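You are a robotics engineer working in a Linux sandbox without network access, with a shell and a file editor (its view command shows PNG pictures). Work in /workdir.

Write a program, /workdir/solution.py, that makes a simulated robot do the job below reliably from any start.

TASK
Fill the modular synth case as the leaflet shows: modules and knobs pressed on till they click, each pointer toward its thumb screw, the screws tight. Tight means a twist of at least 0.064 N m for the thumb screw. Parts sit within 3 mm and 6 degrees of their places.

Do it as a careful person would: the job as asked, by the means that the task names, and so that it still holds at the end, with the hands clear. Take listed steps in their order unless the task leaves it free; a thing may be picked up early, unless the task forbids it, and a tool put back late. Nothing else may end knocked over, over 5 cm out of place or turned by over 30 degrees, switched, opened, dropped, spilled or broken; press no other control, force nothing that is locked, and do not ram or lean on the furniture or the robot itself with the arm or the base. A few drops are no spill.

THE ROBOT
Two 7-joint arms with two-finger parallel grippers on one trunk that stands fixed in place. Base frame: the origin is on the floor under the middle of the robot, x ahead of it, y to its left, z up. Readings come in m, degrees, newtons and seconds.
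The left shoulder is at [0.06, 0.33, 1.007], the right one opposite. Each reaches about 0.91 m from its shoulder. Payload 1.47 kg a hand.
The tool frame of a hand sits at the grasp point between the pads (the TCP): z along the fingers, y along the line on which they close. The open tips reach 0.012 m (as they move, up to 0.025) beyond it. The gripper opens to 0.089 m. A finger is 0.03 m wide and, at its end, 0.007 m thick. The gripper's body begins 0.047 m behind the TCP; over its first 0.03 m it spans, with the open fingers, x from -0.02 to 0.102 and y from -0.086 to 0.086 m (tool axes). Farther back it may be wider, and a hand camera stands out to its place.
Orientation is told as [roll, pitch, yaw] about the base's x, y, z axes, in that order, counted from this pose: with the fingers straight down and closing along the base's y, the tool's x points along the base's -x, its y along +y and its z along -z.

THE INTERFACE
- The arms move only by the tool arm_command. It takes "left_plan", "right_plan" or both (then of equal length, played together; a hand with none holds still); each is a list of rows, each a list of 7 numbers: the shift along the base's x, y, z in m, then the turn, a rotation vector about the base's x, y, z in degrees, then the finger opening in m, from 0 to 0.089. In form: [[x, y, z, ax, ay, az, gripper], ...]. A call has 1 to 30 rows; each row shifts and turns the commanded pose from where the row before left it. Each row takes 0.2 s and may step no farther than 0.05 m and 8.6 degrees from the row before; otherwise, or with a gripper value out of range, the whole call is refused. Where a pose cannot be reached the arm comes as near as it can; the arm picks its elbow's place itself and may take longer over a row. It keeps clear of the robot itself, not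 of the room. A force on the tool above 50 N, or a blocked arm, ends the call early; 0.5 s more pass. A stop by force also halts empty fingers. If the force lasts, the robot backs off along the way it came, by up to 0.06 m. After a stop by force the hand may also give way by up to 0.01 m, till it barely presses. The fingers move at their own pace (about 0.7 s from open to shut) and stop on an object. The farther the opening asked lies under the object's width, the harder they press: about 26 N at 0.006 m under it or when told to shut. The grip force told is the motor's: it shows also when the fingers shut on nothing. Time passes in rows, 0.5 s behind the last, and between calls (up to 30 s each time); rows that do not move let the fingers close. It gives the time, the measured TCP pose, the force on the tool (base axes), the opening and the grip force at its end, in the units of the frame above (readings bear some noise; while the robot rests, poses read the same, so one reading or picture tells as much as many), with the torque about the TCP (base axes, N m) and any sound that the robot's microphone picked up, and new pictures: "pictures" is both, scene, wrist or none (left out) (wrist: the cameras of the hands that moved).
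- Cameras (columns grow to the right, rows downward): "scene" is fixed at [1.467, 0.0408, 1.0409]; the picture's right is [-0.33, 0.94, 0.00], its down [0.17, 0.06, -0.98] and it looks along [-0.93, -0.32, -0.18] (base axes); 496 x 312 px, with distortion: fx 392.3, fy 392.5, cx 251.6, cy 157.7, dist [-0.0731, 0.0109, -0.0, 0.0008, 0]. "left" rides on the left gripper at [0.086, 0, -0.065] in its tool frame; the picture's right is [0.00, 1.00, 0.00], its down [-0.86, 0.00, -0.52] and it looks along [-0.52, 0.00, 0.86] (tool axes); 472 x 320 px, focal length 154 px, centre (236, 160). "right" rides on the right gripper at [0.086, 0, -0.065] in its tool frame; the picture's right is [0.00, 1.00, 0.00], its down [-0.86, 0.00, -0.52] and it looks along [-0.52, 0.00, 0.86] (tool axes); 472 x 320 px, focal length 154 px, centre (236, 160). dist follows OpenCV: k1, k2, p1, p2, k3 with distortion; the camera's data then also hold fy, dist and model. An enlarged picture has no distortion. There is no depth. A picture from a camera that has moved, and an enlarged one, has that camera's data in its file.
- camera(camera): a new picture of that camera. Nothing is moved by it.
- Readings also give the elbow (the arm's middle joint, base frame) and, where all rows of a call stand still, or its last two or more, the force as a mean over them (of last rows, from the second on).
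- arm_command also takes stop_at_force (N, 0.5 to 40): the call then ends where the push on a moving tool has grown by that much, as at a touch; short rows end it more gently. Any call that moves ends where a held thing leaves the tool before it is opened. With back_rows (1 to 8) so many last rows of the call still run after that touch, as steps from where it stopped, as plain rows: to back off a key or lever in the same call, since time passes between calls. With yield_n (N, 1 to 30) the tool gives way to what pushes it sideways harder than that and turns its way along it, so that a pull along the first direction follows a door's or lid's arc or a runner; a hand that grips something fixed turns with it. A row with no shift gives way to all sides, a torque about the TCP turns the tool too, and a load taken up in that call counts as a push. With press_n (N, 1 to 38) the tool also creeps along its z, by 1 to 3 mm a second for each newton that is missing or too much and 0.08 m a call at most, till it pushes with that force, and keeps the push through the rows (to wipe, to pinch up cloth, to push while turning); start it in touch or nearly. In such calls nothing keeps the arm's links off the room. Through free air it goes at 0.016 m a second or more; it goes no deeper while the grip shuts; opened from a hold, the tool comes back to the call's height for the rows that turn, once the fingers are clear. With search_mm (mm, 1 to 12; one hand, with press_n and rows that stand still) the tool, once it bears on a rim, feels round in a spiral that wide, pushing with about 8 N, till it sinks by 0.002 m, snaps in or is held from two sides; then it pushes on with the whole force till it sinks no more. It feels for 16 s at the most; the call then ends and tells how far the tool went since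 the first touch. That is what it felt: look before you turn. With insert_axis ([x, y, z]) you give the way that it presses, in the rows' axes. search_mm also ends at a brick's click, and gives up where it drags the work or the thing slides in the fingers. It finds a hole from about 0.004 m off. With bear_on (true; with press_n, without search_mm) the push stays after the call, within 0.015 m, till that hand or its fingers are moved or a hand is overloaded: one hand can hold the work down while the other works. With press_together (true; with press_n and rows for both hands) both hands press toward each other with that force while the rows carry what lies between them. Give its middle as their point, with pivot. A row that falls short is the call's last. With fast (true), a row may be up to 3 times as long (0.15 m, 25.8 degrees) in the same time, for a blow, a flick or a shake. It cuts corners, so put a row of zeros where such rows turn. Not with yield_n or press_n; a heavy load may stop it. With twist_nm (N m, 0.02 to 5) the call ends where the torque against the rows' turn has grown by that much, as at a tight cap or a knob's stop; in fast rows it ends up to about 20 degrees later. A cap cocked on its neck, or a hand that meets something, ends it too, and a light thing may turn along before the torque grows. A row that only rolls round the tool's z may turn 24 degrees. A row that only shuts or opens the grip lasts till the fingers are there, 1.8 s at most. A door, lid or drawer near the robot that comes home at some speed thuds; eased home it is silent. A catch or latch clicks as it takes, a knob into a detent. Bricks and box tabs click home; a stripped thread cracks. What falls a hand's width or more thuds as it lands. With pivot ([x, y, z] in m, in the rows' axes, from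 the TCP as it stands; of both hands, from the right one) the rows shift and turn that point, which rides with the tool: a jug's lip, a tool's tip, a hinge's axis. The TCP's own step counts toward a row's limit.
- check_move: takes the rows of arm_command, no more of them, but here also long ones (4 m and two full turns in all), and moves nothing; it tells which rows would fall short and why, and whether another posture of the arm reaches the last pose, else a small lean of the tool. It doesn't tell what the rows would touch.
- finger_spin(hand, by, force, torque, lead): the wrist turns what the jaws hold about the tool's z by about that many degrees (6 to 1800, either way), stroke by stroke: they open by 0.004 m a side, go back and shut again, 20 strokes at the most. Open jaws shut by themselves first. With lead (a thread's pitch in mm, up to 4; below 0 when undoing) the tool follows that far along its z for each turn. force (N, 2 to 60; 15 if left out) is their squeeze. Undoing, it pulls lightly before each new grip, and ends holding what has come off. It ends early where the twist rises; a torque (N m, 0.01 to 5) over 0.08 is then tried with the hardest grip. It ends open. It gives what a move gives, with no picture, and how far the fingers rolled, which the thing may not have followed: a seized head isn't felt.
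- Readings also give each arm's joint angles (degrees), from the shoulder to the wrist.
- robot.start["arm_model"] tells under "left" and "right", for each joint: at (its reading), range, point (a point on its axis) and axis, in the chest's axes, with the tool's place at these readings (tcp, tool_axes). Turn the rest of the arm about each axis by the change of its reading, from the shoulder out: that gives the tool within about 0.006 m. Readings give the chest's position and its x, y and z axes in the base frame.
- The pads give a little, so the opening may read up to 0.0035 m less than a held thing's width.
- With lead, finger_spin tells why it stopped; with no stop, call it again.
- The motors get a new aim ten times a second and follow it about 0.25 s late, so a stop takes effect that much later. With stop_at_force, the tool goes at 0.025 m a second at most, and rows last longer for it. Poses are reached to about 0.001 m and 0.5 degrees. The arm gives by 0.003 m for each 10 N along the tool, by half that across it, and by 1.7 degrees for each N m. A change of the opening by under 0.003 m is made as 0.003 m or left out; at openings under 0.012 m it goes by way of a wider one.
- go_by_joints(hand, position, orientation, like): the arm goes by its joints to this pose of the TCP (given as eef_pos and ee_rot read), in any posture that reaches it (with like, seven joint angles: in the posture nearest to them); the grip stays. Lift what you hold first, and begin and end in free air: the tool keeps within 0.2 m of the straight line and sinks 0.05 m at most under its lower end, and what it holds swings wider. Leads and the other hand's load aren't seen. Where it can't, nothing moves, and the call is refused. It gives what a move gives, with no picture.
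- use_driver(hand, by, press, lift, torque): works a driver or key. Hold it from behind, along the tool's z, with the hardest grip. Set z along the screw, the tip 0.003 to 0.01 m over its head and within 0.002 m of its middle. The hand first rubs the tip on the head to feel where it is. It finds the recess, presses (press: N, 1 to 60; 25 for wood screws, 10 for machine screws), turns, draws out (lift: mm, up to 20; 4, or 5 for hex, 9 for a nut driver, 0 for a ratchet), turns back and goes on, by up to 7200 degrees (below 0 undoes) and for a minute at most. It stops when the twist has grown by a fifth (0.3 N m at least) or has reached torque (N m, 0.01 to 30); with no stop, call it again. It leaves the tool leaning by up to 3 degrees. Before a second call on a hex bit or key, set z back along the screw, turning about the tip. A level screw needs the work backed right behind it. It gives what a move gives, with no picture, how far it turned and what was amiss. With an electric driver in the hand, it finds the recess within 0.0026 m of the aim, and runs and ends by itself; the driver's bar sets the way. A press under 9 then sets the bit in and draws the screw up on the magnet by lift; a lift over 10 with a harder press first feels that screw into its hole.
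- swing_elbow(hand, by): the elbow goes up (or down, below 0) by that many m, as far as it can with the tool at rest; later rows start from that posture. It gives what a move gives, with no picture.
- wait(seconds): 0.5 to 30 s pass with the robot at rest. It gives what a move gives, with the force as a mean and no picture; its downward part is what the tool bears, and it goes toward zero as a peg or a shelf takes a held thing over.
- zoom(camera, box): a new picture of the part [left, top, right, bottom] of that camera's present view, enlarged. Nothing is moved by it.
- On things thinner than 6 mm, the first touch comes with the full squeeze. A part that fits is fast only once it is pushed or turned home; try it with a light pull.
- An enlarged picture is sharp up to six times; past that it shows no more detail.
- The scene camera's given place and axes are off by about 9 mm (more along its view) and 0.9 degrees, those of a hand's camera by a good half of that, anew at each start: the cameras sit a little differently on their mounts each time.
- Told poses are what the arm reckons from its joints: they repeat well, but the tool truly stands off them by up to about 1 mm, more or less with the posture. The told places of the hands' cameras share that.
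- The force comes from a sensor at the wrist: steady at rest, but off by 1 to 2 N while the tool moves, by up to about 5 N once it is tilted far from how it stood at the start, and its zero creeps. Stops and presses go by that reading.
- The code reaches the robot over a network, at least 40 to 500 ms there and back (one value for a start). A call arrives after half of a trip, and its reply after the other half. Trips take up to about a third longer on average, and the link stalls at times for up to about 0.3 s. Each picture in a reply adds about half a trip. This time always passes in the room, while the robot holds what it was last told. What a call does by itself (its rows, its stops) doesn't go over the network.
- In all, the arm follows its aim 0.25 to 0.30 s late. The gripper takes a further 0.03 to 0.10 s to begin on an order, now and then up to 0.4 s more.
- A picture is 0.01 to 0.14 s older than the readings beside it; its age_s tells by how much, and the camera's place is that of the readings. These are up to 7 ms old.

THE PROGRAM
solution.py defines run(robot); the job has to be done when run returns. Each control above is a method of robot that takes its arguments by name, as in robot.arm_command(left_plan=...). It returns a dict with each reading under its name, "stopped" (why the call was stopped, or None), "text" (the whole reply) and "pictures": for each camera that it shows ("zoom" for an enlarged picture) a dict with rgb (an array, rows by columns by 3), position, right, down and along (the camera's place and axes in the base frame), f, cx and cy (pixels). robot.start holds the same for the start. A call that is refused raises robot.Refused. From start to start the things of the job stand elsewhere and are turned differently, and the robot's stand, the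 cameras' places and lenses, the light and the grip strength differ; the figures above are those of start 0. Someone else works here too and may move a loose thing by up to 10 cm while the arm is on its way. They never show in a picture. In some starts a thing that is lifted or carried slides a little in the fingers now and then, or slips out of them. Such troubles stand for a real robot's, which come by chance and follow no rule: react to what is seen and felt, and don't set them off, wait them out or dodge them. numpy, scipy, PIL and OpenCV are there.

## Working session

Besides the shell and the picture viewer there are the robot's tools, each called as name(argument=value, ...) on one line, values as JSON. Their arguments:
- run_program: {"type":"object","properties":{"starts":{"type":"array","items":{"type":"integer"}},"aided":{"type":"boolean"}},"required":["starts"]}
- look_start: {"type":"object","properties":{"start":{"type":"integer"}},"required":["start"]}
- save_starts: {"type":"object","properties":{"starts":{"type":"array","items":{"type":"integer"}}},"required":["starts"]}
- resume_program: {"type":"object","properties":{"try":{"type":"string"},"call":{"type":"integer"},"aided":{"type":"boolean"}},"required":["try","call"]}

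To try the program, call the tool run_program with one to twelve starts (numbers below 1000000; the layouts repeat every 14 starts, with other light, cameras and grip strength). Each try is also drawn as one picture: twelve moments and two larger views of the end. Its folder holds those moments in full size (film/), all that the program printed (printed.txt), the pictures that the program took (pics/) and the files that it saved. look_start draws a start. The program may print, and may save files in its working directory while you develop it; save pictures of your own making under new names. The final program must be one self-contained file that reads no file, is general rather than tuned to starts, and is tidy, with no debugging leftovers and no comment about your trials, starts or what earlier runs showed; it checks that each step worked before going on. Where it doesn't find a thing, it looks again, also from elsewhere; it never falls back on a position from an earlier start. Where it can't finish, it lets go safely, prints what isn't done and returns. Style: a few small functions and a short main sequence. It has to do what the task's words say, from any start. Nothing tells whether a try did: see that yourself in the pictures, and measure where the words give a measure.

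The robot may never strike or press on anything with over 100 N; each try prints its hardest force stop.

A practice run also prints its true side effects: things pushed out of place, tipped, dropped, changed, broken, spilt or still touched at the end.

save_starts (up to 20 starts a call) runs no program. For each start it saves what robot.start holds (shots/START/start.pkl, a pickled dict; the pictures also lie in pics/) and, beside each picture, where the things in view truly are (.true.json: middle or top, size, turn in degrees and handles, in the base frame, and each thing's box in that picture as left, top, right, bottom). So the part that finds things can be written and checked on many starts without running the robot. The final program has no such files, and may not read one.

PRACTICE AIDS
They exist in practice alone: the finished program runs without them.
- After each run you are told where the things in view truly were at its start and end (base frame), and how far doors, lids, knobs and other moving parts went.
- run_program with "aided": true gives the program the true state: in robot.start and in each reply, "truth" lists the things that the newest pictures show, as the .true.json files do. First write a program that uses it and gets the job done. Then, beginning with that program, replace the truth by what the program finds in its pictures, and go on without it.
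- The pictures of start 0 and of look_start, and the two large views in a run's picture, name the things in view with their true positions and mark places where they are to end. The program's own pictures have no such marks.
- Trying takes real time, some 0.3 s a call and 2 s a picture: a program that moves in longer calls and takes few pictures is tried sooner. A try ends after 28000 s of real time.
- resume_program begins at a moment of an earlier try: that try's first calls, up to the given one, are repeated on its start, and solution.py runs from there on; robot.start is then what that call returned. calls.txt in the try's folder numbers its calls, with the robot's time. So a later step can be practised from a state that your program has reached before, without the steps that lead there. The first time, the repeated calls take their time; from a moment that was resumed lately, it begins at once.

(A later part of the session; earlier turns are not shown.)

```bash
cd /workdir; ls -la . src dev runs; cat src/00_head.py src/10_shapes.py
```

```text
.:
total 48
drwxr-xr-x  8 agent agent 4096 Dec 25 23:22 .
drwxr-xr-x 22 root  root  4096 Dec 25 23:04 ..
drwxr-xr-x  2 agent agent 4096 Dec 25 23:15 dev
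-rw-r--r--  1 agent agent  620 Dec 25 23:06 lst.py
-rw-r--r--  1 agent agent  647 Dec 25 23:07 mont.py
drwxr-xr-x  2 agent agent 4096 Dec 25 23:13 pics
drwxr-xr-x  7 agent agent 4096 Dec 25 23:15 runs
drwxr-xr-x 16 agent agent 4096 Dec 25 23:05 shots
-rw-r--r--  1 agent agent 8055 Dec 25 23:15 solution.py
drwxr-xr-x  2 agent agent 4096 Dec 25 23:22 src
drwxr-xr-x  3 agent agent 4096 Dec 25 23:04 start0

dev:
total 40
drwxr-xr-x 2 agent agent 4096 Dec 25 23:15 .
drwxr-xr-x 8 agent agent 4096 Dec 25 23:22 ..
-rw-r--r-- 1 agent agent 3270 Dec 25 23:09 base.py
-rw-r--r-- 1 agent agent  813 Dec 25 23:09 e1.py
-rw-r--r-- 1 agent agent 1215 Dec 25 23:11 e2.py
-rw-r--r-- 1 agent agent 1865 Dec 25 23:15 e3.py
-rw-r--r-- 1 agent agent 6124 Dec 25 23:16 fit.py
-rw-r--r-- 1 agent agent 2920 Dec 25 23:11 kin.py
-rw-r--r-- 1 agent agent 1622 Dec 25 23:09 viz.py

runs:
total 28
drwxr-xr-x 7 agent agent 4096 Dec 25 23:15 .
drwxr-xr-x 8 agent agent 4096 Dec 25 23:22 ..
drwxr-xr-x 4 agent agent 4096 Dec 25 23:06 002_start9
drwxr-xr-x 3 agent agent 4096 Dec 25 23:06 003_start9
drwxr-xr-x 4 agent agent 4096 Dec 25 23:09 004_start4
drwxr-xr-x 4 agent agent 4096 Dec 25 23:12 005_start5
drwxr-xr-x 4 agent agent 4096 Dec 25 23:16 006_start2

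src:
total 32
drwxr-xr-x 2 agent agent 4096 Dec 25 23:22 .
drwxr-xr-x 8 agent agent 4096 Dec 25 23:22 ..
-rw-r--r-- 1 agent agent 1559 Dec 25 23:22 00_head.py
-rw-r--r-- 1 agent agent 6353 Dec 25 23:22 10_shapes.py
-rw-r--r-- 1 agent agent 5496 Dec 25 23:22 20_vision.py
-rw-r--r-- 1 agent agent 3599 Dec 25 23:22 30_arm.py
"""Fills the modular synth case with the right arm. Lengths are in mm, angles in degrees."""
from itertools import product

import cv2
import numpy as np
from numpy.linalg import inv, norm
from scipy.ndimage import gaussian_filter1d
from scipy.spatial import ConvexHull
from scipy.spatial.transform import Rotation


class Trouble(Exception):
    """A step did not work."""


# ---------------------------------------------------------------- poses

X, Y, Z = np.eye(3)
DOWN = np.diag([1., -1, -1, 1])


def pose(point=(0, 0, 0), axes=np.eye(3)):
    T = np.eye(4)
    T[:3, :3], T[:3, 3] = axes, point
    return T


def shift(x=0, y=0, z=0):
    return pose((x, y, z))


def twist(v):
    return pose(v[:3], Rotation.from_rotvec(v[3:], degrees=True).as_matrix())


def turn(axis, angle):
    return twist(np.r_[0, 0, 0, axis * angle])


def put(T, points):
    return np.asarray(points) @ T[:3, :3].T + T[:3, 3]


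def gap(A, B):
    """The shift and the turn that lead from pose A to pose B, in the base's axes."""
    spin = Rotation.from_matrix(B[..., :3, :3] @ np.swapaxes(A[..., :3, :3], -1, -2))
    return np.concatenate([B[..., :3, 3] - A[..., :3, 3], spin.as_rotvec(degrees=True)], -1)


def near(A, B, distance, angle):
    d = gap(A, B)
    return norm(d[:3]) < distance and norm(d[3:]) < angle


def heading(v):
    return np.degrees(np.arctan2(v[1], v[0]))


def lean(azimuth, tilt, roll=0):
    """Tool axes with the fingers tilted from straight down toward the azimuth."""
    return turn(Z, azimuth) @ turn(Y, -tilt) @ turn(Z, roll) @ DOWN


# ---------------------------------------------------------------- shapes

def block(x, y, z, bevel=0):
    """Corners of a box; a single number is a half size about zero."""
    spans = np.array([(-s, s) if np.isscalar(s) else s for s in (x, y, z)], float)
    corners = np.array(list(product(*spans)))
    inward = np.sign(spans.mean(1) - corners) * bevel
    return np.vstack([corners + inward * (1 - axis) for axis in np.eye(3)])


def circle(x, y, z, radius, n=24):
    a = np.arange(n) * 2 * np.pi / n
    return np.c_[x + radius * np.cos(a), y + radius * np.sin(a), np.full(n, z)]


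def lathe(*profile, y=0):
    return np.vstack([circle(0, y, z, radius) for radius, z in profile])


def line(a, b, step=3, faces=(Z, -Z)):
    """Edge samples: place, direction and the normals of the two faces that meet there."""
    a, b = np.array(a, float), np.array(b, float)
    n = max(1, round(norm(b - a) / step))
    places = a + (np.arange(n)[:, None] + .5) / n * (b - a)
    return np.stack([places, *(np.tile(v, (n, 1)) for v in ((b - a) / norm(b - a), *faces))], 1)


def loop(points, step=3):
    return np.vstack([line(a, b, step) for a, b in zip(points, np.roll(points, 1, 0))])


class Shape:
    """Convex solids, with their edges and with the marks that are printed on them."""

    def __init__(self, solids, marks=(), step=3, plain=()):
        hulls = [ConvexHull(s) for s in (*solids, *plain)]
        self.planes = [np.unique(h.equations.round(6), axis=0) for h in hulls]
        self.centres = np.array([(h.max_bound + h.min_bound) / 2 for h in hulls])
        self.halves = np.array([(h.max_bound - h.min_bound) / 2 for h in hulls])
        self.corners = np.vstack([h.points[h.vertices] for h in hulls])
        edges = [np.zeros((0, 4, 3)), *marks]
        for hull in hulls[:len(solids)]:
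            normals = hull.equations[:, :3]
            for (i, k), j in np.ndenumerate(hull.neighbors):
                if i < j and normals[i] @ normals[j] < .9999:
                    edges.append(line(*hull.points[np.delete(hull.simplices[i], k)], step, normals[[i, j]]))
        self.edges = np.vstack(edges)


def case_shape():
    marks = [loop(circle(x, SCREW_Y, 38, 1.65, 12)) for x in BAYS.values()]
    for s in (1, -1):
        marks += [line((-72, s * y, 38), (72, s * y, 38), 4) for y in (48.6, 66.7)]
        marks += [loop(circle(s * x, -51.3, 40.2, 4.65, 12)) for x in (85, 98.2)]
        marks += [line((s * 76.4, y - 7, 40), (s * 76.4, y + 7, 40)) for y in (57, -57)]
    cheeks = [block(x, 69, (0, 44), 1) for x in ((-119, -107), (107, 119))]
    walls = [block(107, y, (0, 38)) for y in ((-66.7, -48.5), (48.5, 66.7))]
    walls += [block(x, 64.2, (0, 40)) for x in ((-107, -76.4), (76.4, 107))]
    walls += [block((x - 2, x + 2), 48.5, (0, 34)) for x in DIVIDERS] + [block(107, 60, (0, 8))]
    return Shape(cheeks, marks, 4, walls)


def module_shape(half, shaft):
    solids = [block(half - 2.6, 45, (0, 30)), block(half, 64.25, (30, 32)), block(13, (-26, -14), (31, 52), .9)]
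    marks = [loop(circle(0, SCREW_Y, 32, 2.5, 12))]
    marks += [loop(circle(s * half * .44, -51.3, 32.1, 4.65, 12)) for s in (1, -1)]
    if not shaft:
        return Shape(solids, marks)
    marks.append(loop(circle(0, SHAFT_Y, 46, 2.1, 12)))
    return Shape(solids, marks, 3, [lathe((3, 32), (3, 46), y=SHAFT_Y)])


def finger_shape(x, y, z, radius):
    """A flat piece of a finger, its end at z with rounded corners."""
    rim = np.vstack([circle(s * (x - radius), z - radius, 0, radius, 16) for s in (1, -1)])[:, :2]
    return np.array([(u, v, w) for (u, w), v in product([*rim, (x, z - 38), (-x, z - 38)], y)])


def finger_tip(opening):
    """How far the finger tips reach beyond the TCP."""
    return np.sqrt(55 ** 2 - (opening / 2 - 9) ** 2) - 29.7


def hand_shape(opening):
    y, z = opening / 2, finger_tip(opening)
    solids, plain = [], []
    for side in ((1, 1, 1), (1, -1, 1)):
        solids += [side * finger_shape(half, (y + a, y + b), z - back, r) for half, a, b, back, r in FINGER]
        plain += [side * block(15, (y + 2, y + 20), (z - 66, z - 38)), side * block(8, (y + 15, y + 43), (z - 88, z - 46))]
    plain += [block(26, 52, (-80, -46)), block(38, 52, (-150, -80)), block((-60, -30), 18, (-119, -80))]
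    return Shape(solids, (), 1, plain)


FINGER = [(14.6, 0, 1.5, 1, 3), (16, 1.5, 6.9, 0, 4), (8.5, 6.9, 12.9, 7.5, 7)]
SCREW_Y, SHAFT_Y, DIVIDERS = 56, 18, (-15.24, 25.4)
BAYS = {'oscillator': -45.72, 'noise': 5.08, 'filter': 50.8}
HALF_WIDTH = {'oscillator': 30.3, 'noise': 20.15, 'filter': 25.2}
KNOBS = {'blue knob': 'oscillator', 'red knob': 'filter'}
SCREWS = ('screw 1', 'screw 2', 'screw 3')
POINTER = loop(np.array([(-.9, 1, 17.1), (.9, 1, 17.1), (.9, 9.2, 17.1), (-.9, 9.2, 17.1)]), 1)
SHAPES = {
    'case': case_shape(),
    **{name: module_shape(half, name in KNOBS.values()) for name, half in HALF_WIDTH.items()},
    **dict.fromkeys(KNOBS, Shape([lathe((10, 0), (9.2, 17))], [POINTER], 2)),
    **dict.fromkeys(SCREWS, Shape([lathe((7, 0), (8, 1), (8, 12), (7, 13)), lathe((.9, -8), (1.9, -6.6), (1.9, 0))], (), 1)),
    'block': Shape([block(54, 18, (0, 16))], [loop(circle(x, 0, 16, 2.6, 12)) for x in (-36, 0, 36)]),
    'leaflet': Shape([block(210, (0, 320), (-3, 0))], (), 8, [block(205, (5, 315), (-150, -3))]),
    'table': Shape([], plain=[block(2000, 2000, (-500, 0))]),
}


def separation(frames, halves, things):
    """The least gap between each box (frame, half sizes) and the things (shape, pose); below zero they overlap."""
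    others = np.array([T @ pose(c) for shape, T in things for c in shape.centres])
    sizes = np.vstack([shape.halves for shape, _ in things])
    M = inv(others) @ frames[..., None, :, :]
    R, t = M[..., :3, :3], M[..., :3, 3]
    a, b = np.broadcast_to(halves[..., None, :], t.shape), np.broadcast_to(sizes, t.shape)
    gaps = (abs(t) - b - (abs(R) * a[..., None, :]).sum(-1)).max(-1)
    close = gaps < 20
    own = R[close].transpose(0, 2, 1)
    axes = np.concatenate([own, np.cross(np.eye(3)[:, None], own[:, None]).reshape(-1, 9, 3)], 1)
    spans = abs(axes @ t[close][..., None]) - abs(axes) @ b[close][..., None] - abs(axes @ R[close]) @ a[close][..., None]
    lengths = norm(axes, axis=2)
    gaps[close] = np.maximum(gaps[close], np.where(lengths > .05, spans[..., 0] / (lengths + 1e-9), -99).max(1))
    return gaps.min(-1)
```

```bash
cd /workdir; cat src/20_vision.py src/30_arm.py; cat dev/base.py
```

```text
# ---------------------------------------------------------------- fitting shapes to pictures

class View:
    """A picture of the hand's camera, with the camera's pose and the hand that may hide things in it."""

    def __init__(self, picture, camera, hand):
        self.rgb = picture['rgb'].astype(np.float32)
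        self.f, self.centre = picture['f'], np.array([picture['cx'], picture['cy']]) - .5
        self.camera, self.hand = camera, hand

    def pixels(self, points):
        p = put(inv(self.camera), points)
        return p[..., :2] / np.maximum(p[..., 2:], 1) * self.f + self.centre

    def shows(self, pixels):
        return ((pixels > 2) & (pixels < np.array(self.rgb.shape[1::-1]) - 3)).all(-1)

    def sample(self, pixels):
        return cv2.remap(self.rgb, pixels.astype(np.float32), None, cv2.INTER_LINEAR, borderMode=cv2.BORDER_REPLICATE)


def hidden(points, eye, things, beyond=0):
    """Whether the things cut the lines of sight to the points, or their sequels by that many lengths."""
    cut = np.zeros(len(points), bool)
    for shape, T in things:
        start, end = put(inv(T), points), put(inv(T), eye)
        for planes in shape.planes:
            outside = start @ planes[:, :3].T + planes[:, 3] + .15
            rate = end @ planes[:, :3].T + planes[:, 3] + .15 - outside + 1e-9
            enter = np.where(rate < 0, -outside / rate, -beyond).max(1, initial=-beyond)
            cut |= enter < np.where(rate > 0, -outside / rate, 1).min(1, initial=1)
    return cut


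def visible_edges(shape, T, view, others, beyond=0):
    """The outline and the marks of a shape, as far as the view shows them."""
    eye = view.camera[:3, 3]
    facing = np.einsum('nfi,ni->nf', shape.edges[:, 2:], put(inv(T), eye) - shape.edges[:, 0]) > 0
    edges = shape.edges[facing[:, 0] != facing[:, 1]]
    edges = edges[view.shows(view.pixels(put(T, edges[:, 0])))]
    return edges[~hidden(put(T, edges[:, 0]), eye, [(shape, T), *others], beyond)]


def find_edges(view, T, edges, reach, dark):
    """Looks across each edge for the picture's own: gives its normal, its place along that, and its strength."""
    at, ahead, out = (view.pixels(put(T, edges[:, 0] + .1 * v)) for v in (0, edges[:, 1], edges[:, 2] + edges[:, 3]))
    along = (ahead - at) / (norm(ahead - at, axis=1)[:, None] + 1e-9)
    across = along[:, ::-1] * (-1, 1)
    across[((out - at) * across).sum(1) < 0] *= -1
    step = max(.5, reach / 12)
    offsets = np.arange(-16, 17) * step
    spots = at[:, None] + offsets[:, None] * across[:, None]
    profile = np.mean([view.sample(spots + k * max(1, step) * along[:, None]) for k in range(-2, 3)], 0)
    slope = gaussian_filter1d(profile, max(1, .8 / step), axis=1, order=1)
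    strength = np.maximum(slope.mean(2), 0) if dark else norm(slope, axis=2)
    peaks = (strength >= np.roll(strength, 1, 1)) & (strength >= np.roll(strength, -1, 1)) & (abs(offsets) <= reach)
    best = np.argmax(peaks * np.sqrt(strength) * np.exp(-(offsets / reach) ** 2), 1).clip(1, 31)
    a, b, c = (strength[np.arange(len(at)), best + k] for k in (-1, 0, 1))
    offset = offsets[best] + step * np.clip(.5 * (a - c) / np.minimum(a - 2 * b + c, -1e-6), -.5, .5)
    return across, (at * across).sum(1) + offset, peaks.any(1) * np.clip(b / 4, 0, 1)


def align(sights, frame, spread, reaches, dark=False):
    """Moves a frame till the edges that ride on it lie on those in the pictures.

    sights(frame) lists (view, pose in the frame, edges); spread tells how far the frame may be off along and about
    its axes. Gives the frame and the share of the edges that were found where they should be."""
    x, prior, share = np.zeros(6), np.diag(np.array(spread, float) ** -2), 0
    for reach in reaches:
        rows, misses, weights, widths = [], [], [], []
        for view, local, edges in sights(frame @ twist(x)):
            if len(edges) < 5:
                continue
            T, points = frame @ twist(x) @ local, put(local, edges[:, 0])
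            width = max(2, reach * view.f / norm(put(T, edges[:, 0].mean(0)) - view.camera[:3, 3]))
            across, target, weight = find_edges(view, T, edges, width, dark)
            places = [(view.pixels(put(frame @ twist(x + d), points)) * across).sum(1) for d in np.eye(7, 6, -1) * .01]
            rows.append(np.transpose(places[1:] - places[0]) / .01)
            misses.append(places[0] - target)
            weights.append(weight)
            widths.append(np.full(len(edges), width))
        if not rows:
            return frame, 0
        J, miss, weight, width = (np.concatenate(v) for v in (rows, misses, weights, widths))
        step = np.zeros(6)
        for softness in (.6, .6, .3, .3, .3):
            w = weight / (1 + ((miss + J @ step) / (softness * width)) ** 2) ** 2 / (width / 2) ** 2
            step = np.linalg.solve(J.T @ (J * w[:, None]) + prior, -J.T @ (w * miss) - prior @ x)
        x += step
        share = np.mean(np.minimum(2 * weight, 1) * (abs(miss + J @ step) < width / 2))
    return frame @ twist(x), share


def fit(shape, T, views, others, axes, spread, reaches):
    """Refines the pose of a thing in some views; spread is told along and about the axes given."""
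    frame = pose(put(T, shape.centres.mean(0)), axes[:3, :3])
    local = inv(frame) @ T

    def sights(F):
        return [(v, local, visible_edges(shape, F @ local, v, [v.hand, *others])) for v in views]

    frame, share = align(sights, frame, spread, reaches)
    return frame @ local, share


# ---------------------------------------------------------------- the arm

class Linkage:
    """Forward and inverse kinematics of the right arm, for many postures at once."""

    def __init__(self, start):
        model = start['arm_model']['right']
        chest = pose(np.multiply(start['chest position'], 1000), np.transpose(start['chest axes']))
        self.at = np.array(model['at'])
        self.points = put(chest, np.multiply(model['point'], 1000))
        self.axes = np.array(model['axis']) @ chest[:3, :3].T
        self.axes /= norm(self.axes, axis=1)[:, None]
        self.tool = chest @ pose(np.multiply(model['tcp'], 1000), np.transpose(model['tool_axes']))
        self.low, self.high = (np.array(model['range']) + (15, -15)).T
        self.low[3] = 36
        self.shoulder = self.points[0]

    def forward(self, q):
        """The tool's poses, and the joints' places and axes."""
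        T, points, axes = np.tile(np.eye(4), (len(q), 1, 1)), [], []
        for point, axis, angle in zip(self.points, self.axes, (q - self.at).T):
            points.append(T[:, :3, :3] @ point + T[:, :3, 3])
            axes.append(T[:, :3, :3] @ axis)
            T[:, :3, :3] = T[:, :3, :3] @ Rotation.from_rotvec(angle[:, None] * axis, degrees=True).as_matrix()
            T[:, :3, 3] = points[-1] - T[:, :3, :3] @ point
        return T @ self.tool, np.stack(points, 1), np.stack(axes, 1)

    def solve(self, goals, q=None):
        """Postures for the tool poses, near q or else with the elbow up, and whether they reach them."""
        rounds = 30 if q is None else 12
        q = self.guess(goals) if q is None else np.array(np.broadcast_to(q, (len(goals), 7)))
        for left in range(rounds, -1, -1):
            T, points, axes = self.forward(q)
            error = gap(T, goals) * (1, 1, 1, 4, 4, 4)
            if not left:
                return q, norm(error, axis=1) < .5
            J = np.concatenate([np.cross(axes, T[:, None, :3, 3] - points) * np.pi / 180, 4 * axes], 2)
            push = (J @ error[..., None])[..., 0]
            J[((q <= self.low) & (push < 0)) | ((q >= self.high) & (push > 0))] = 0
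            relax = -q * (0, 0, .15, 0, .03, 0, 0) * (left > 12)
            rest = error[..., None] - J.transpose(0, 2, 1) @ relax[..., None]
            step = relax + (J @ np.linalg.solve(J.transpose(0, 2, 1) @ J + .03 * np.eye(6), rest))[..., 0]
            q = np.clip(q + step / np.maximum(1, abs(step).max(1, keepdims=True) / 15), self.low, self.high)

    def guess(self, goals):
        """Rough postures, from the place of the wrist."""
        wrist = goals[:, :3, 3] - 247 * goals[:, :3, 2] - self.shoulder
        azimuth, distance = heading(wrist.T), norm(wrist, axis=1)
        bend = 2 * np.degrees(np.arccos(np.clip((distance + 76 * goals[:, 2, 2]) / 649, .3, .98)))
        q = np.zeros((len(goals), 7))
        q[:, 0], q[:, 3] = azimuth, bend + 23
        q[:, 1] = 80 - np.degrees(np.arcsin(wrist[:, 2] / distance)) - .55 * bend
        q[:, 5] = 180 - q[:, 1] - q[:, 3]
        T, _, axes = self.forward(q)
        forearm, hinge = axes[:, 4], axes[:, 5]
        side, ahead = ((goals[:, :3, 2] * v).sum(1) for v in (hinge, np.cross(hinge, forearm)))
        sign = np.where(ahead < -abs(side) - .05, -1, 1) if True else 1
        q[:, 4] = np.degrees(np.arctan2(sign * side, sign * ahead + .2))
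        q[:, 5] = sign * np.degrees(np.arccos(np.clip((goals[:, :3, 2] * forearm).sum(1), -1, 1)))
        T, _, axes = self.forward(q)
        q[:, 6] = (gap(T, goals)[:, 3:] * axes[:, 6]).sum(1)
        return np.clip(q, self.low, self.high)
import numpy as np, pickle, time
from scipy.spatial.transform import Rotation as Rot
R0=np.diag([-1.,1,-1])
def rot(axis,deg):
    a=np.asarray(axis,float) if not isinstance(axis,str) else np.eye(3)['xyz'.index(axis)]
    return Rot.from_rotvec(a/np.linalg.norm(a)*np.radians(deg)).as_matrix()
def ypr(R): return Rot.from_matrix(R@R0.T).as_euler('xyz',degrees=True)
def tool(z,x):
    z=np.asarray(z,float);z=z/np.linalg.norm(z);x=np.asarray(x,float);x=x-z*(x@z);x/=np.linalg.norm(x)
    return np.c_[x,np.cross(z,x),z]
class Bot:
    def __init__(s,robot):
        s.r=robot;s.last=robot.start;s.open={h:robot.start[h+'_gripper_width'] for h in('left','right')}
        s.log=[]
    def call(s,name,**k):
        t=time.time()
        r=getattr(s.r,name)(**k)
        if 'right_eef_pos' in r: s.last={**s.last,**r}
        s.dt=time.time()-t
        return r
    def pose(s,h='right'):
        return np.array(s.last[h+'_eef_pos']),Rot.from_euler('xyz',s.last[h+'_ee_rot'],degrees=True).as_matrix()@R0
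    def show(s,tag,h='right'):
        l=s.last
        print(tag,'t',l['clock'],'p',l[h+'_eef_pos'],l[h+'_ee_rot'],'F',l[h+'_contact_force'],'T',l[h+'_torque'],'w',l[h+'_gripper_width'],l[h+'_grip_force'],'q',l[h+'_joint angles'],'stop',l['stopped'],'dt %.1f'%s.dt, l.get('sound',''))
    def rows(s,h,p,R,step=.04,turn=8):
        p0,R1=s.pose(h)
        d=np.asarray(p)-p0 if p is not None else np.zeros(3)
        w=np.degrees(Rot.from_matrix(R@R1.T).as_rotvec()) if R is not None else np.zeros(3)
        n=max(1,int(np.ceil(max(np.linalg.norm(d)/step,np.linalg.norm(w)/turn))))
        return [[*map(float,d/n),*map(float,w/n),float(s.open[h])]]*n
    def move(s,p=None,R=None,h='right',g=None,step=.04,turn=8,**k):
        if g is not None: s.open[h]=g
        rows=s.rows(h,p,R,step,turn)
        for i in range(0,len(rows),30):
            r=s.call('arm_command',**{h+'_plan':rows[i:i+30]},**k)
            if r['stopped']: break
        return r
    def grip(s,g,h='right',n=1):
        s.open[h]=g
        return s.call('arm_command',**{h+'_plan':[[0,0,0,0,0,0,g]]*n})
    def jump(s,p,R,h='right',**k):
        return s.call('go_by_joints',hand=h,position=[float(v) for v in p],orientation=[float(v) for v in ypr(R)],**k)
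    def pic(s,cam='right',box=None,tag=''):
        r=s.call('camera',camera=cam) if box is None else s.call('zoom',camera=cam,box=[float(v) for v in box])
        p=r['pictures'][cam if box is None else 'zoom']
        s.log.append(dict(p,cam=cam,tag=tag,box=box,state={k:v for k,v in s.last.items() if k not in('pictures','text')},truth=r.get('truth')))
        return p
    def told(s,cam):
        if cam=='scene': return s.r.start['pictures']['scene']
        p,R=s.pose(cam)
        return dict(position=p+R@[.086,0,-.065],right=R@[0,1,0],down=R@[-.8556,0,-.5176],along=R@[-.5176,0,.8556],f=153.7,cx=236,cy=160)
    def zoom_at(s,P,k=6,cam='right',tag=''):
        c=s.told(cam);d=np.asarray(P)-c['position'];z=d@c['along']
        u=c['cx']+c['f']*(d@c['right'])/z;v=c['cy']+c['f']*(d@c['down'])/z
        W,H=(496,312) if cam=='scene' else (472,320)
        w,h=W/k/2,H/k/2
        u=np.clip(u,w,W-w);v=np.clip(v,h,H-h)
        return s.pic(cam,[u-w,v-h,u+w,v+h],tag)
    def save(s): pickle.dump(s.log,open('log.pkl','wb'))
```

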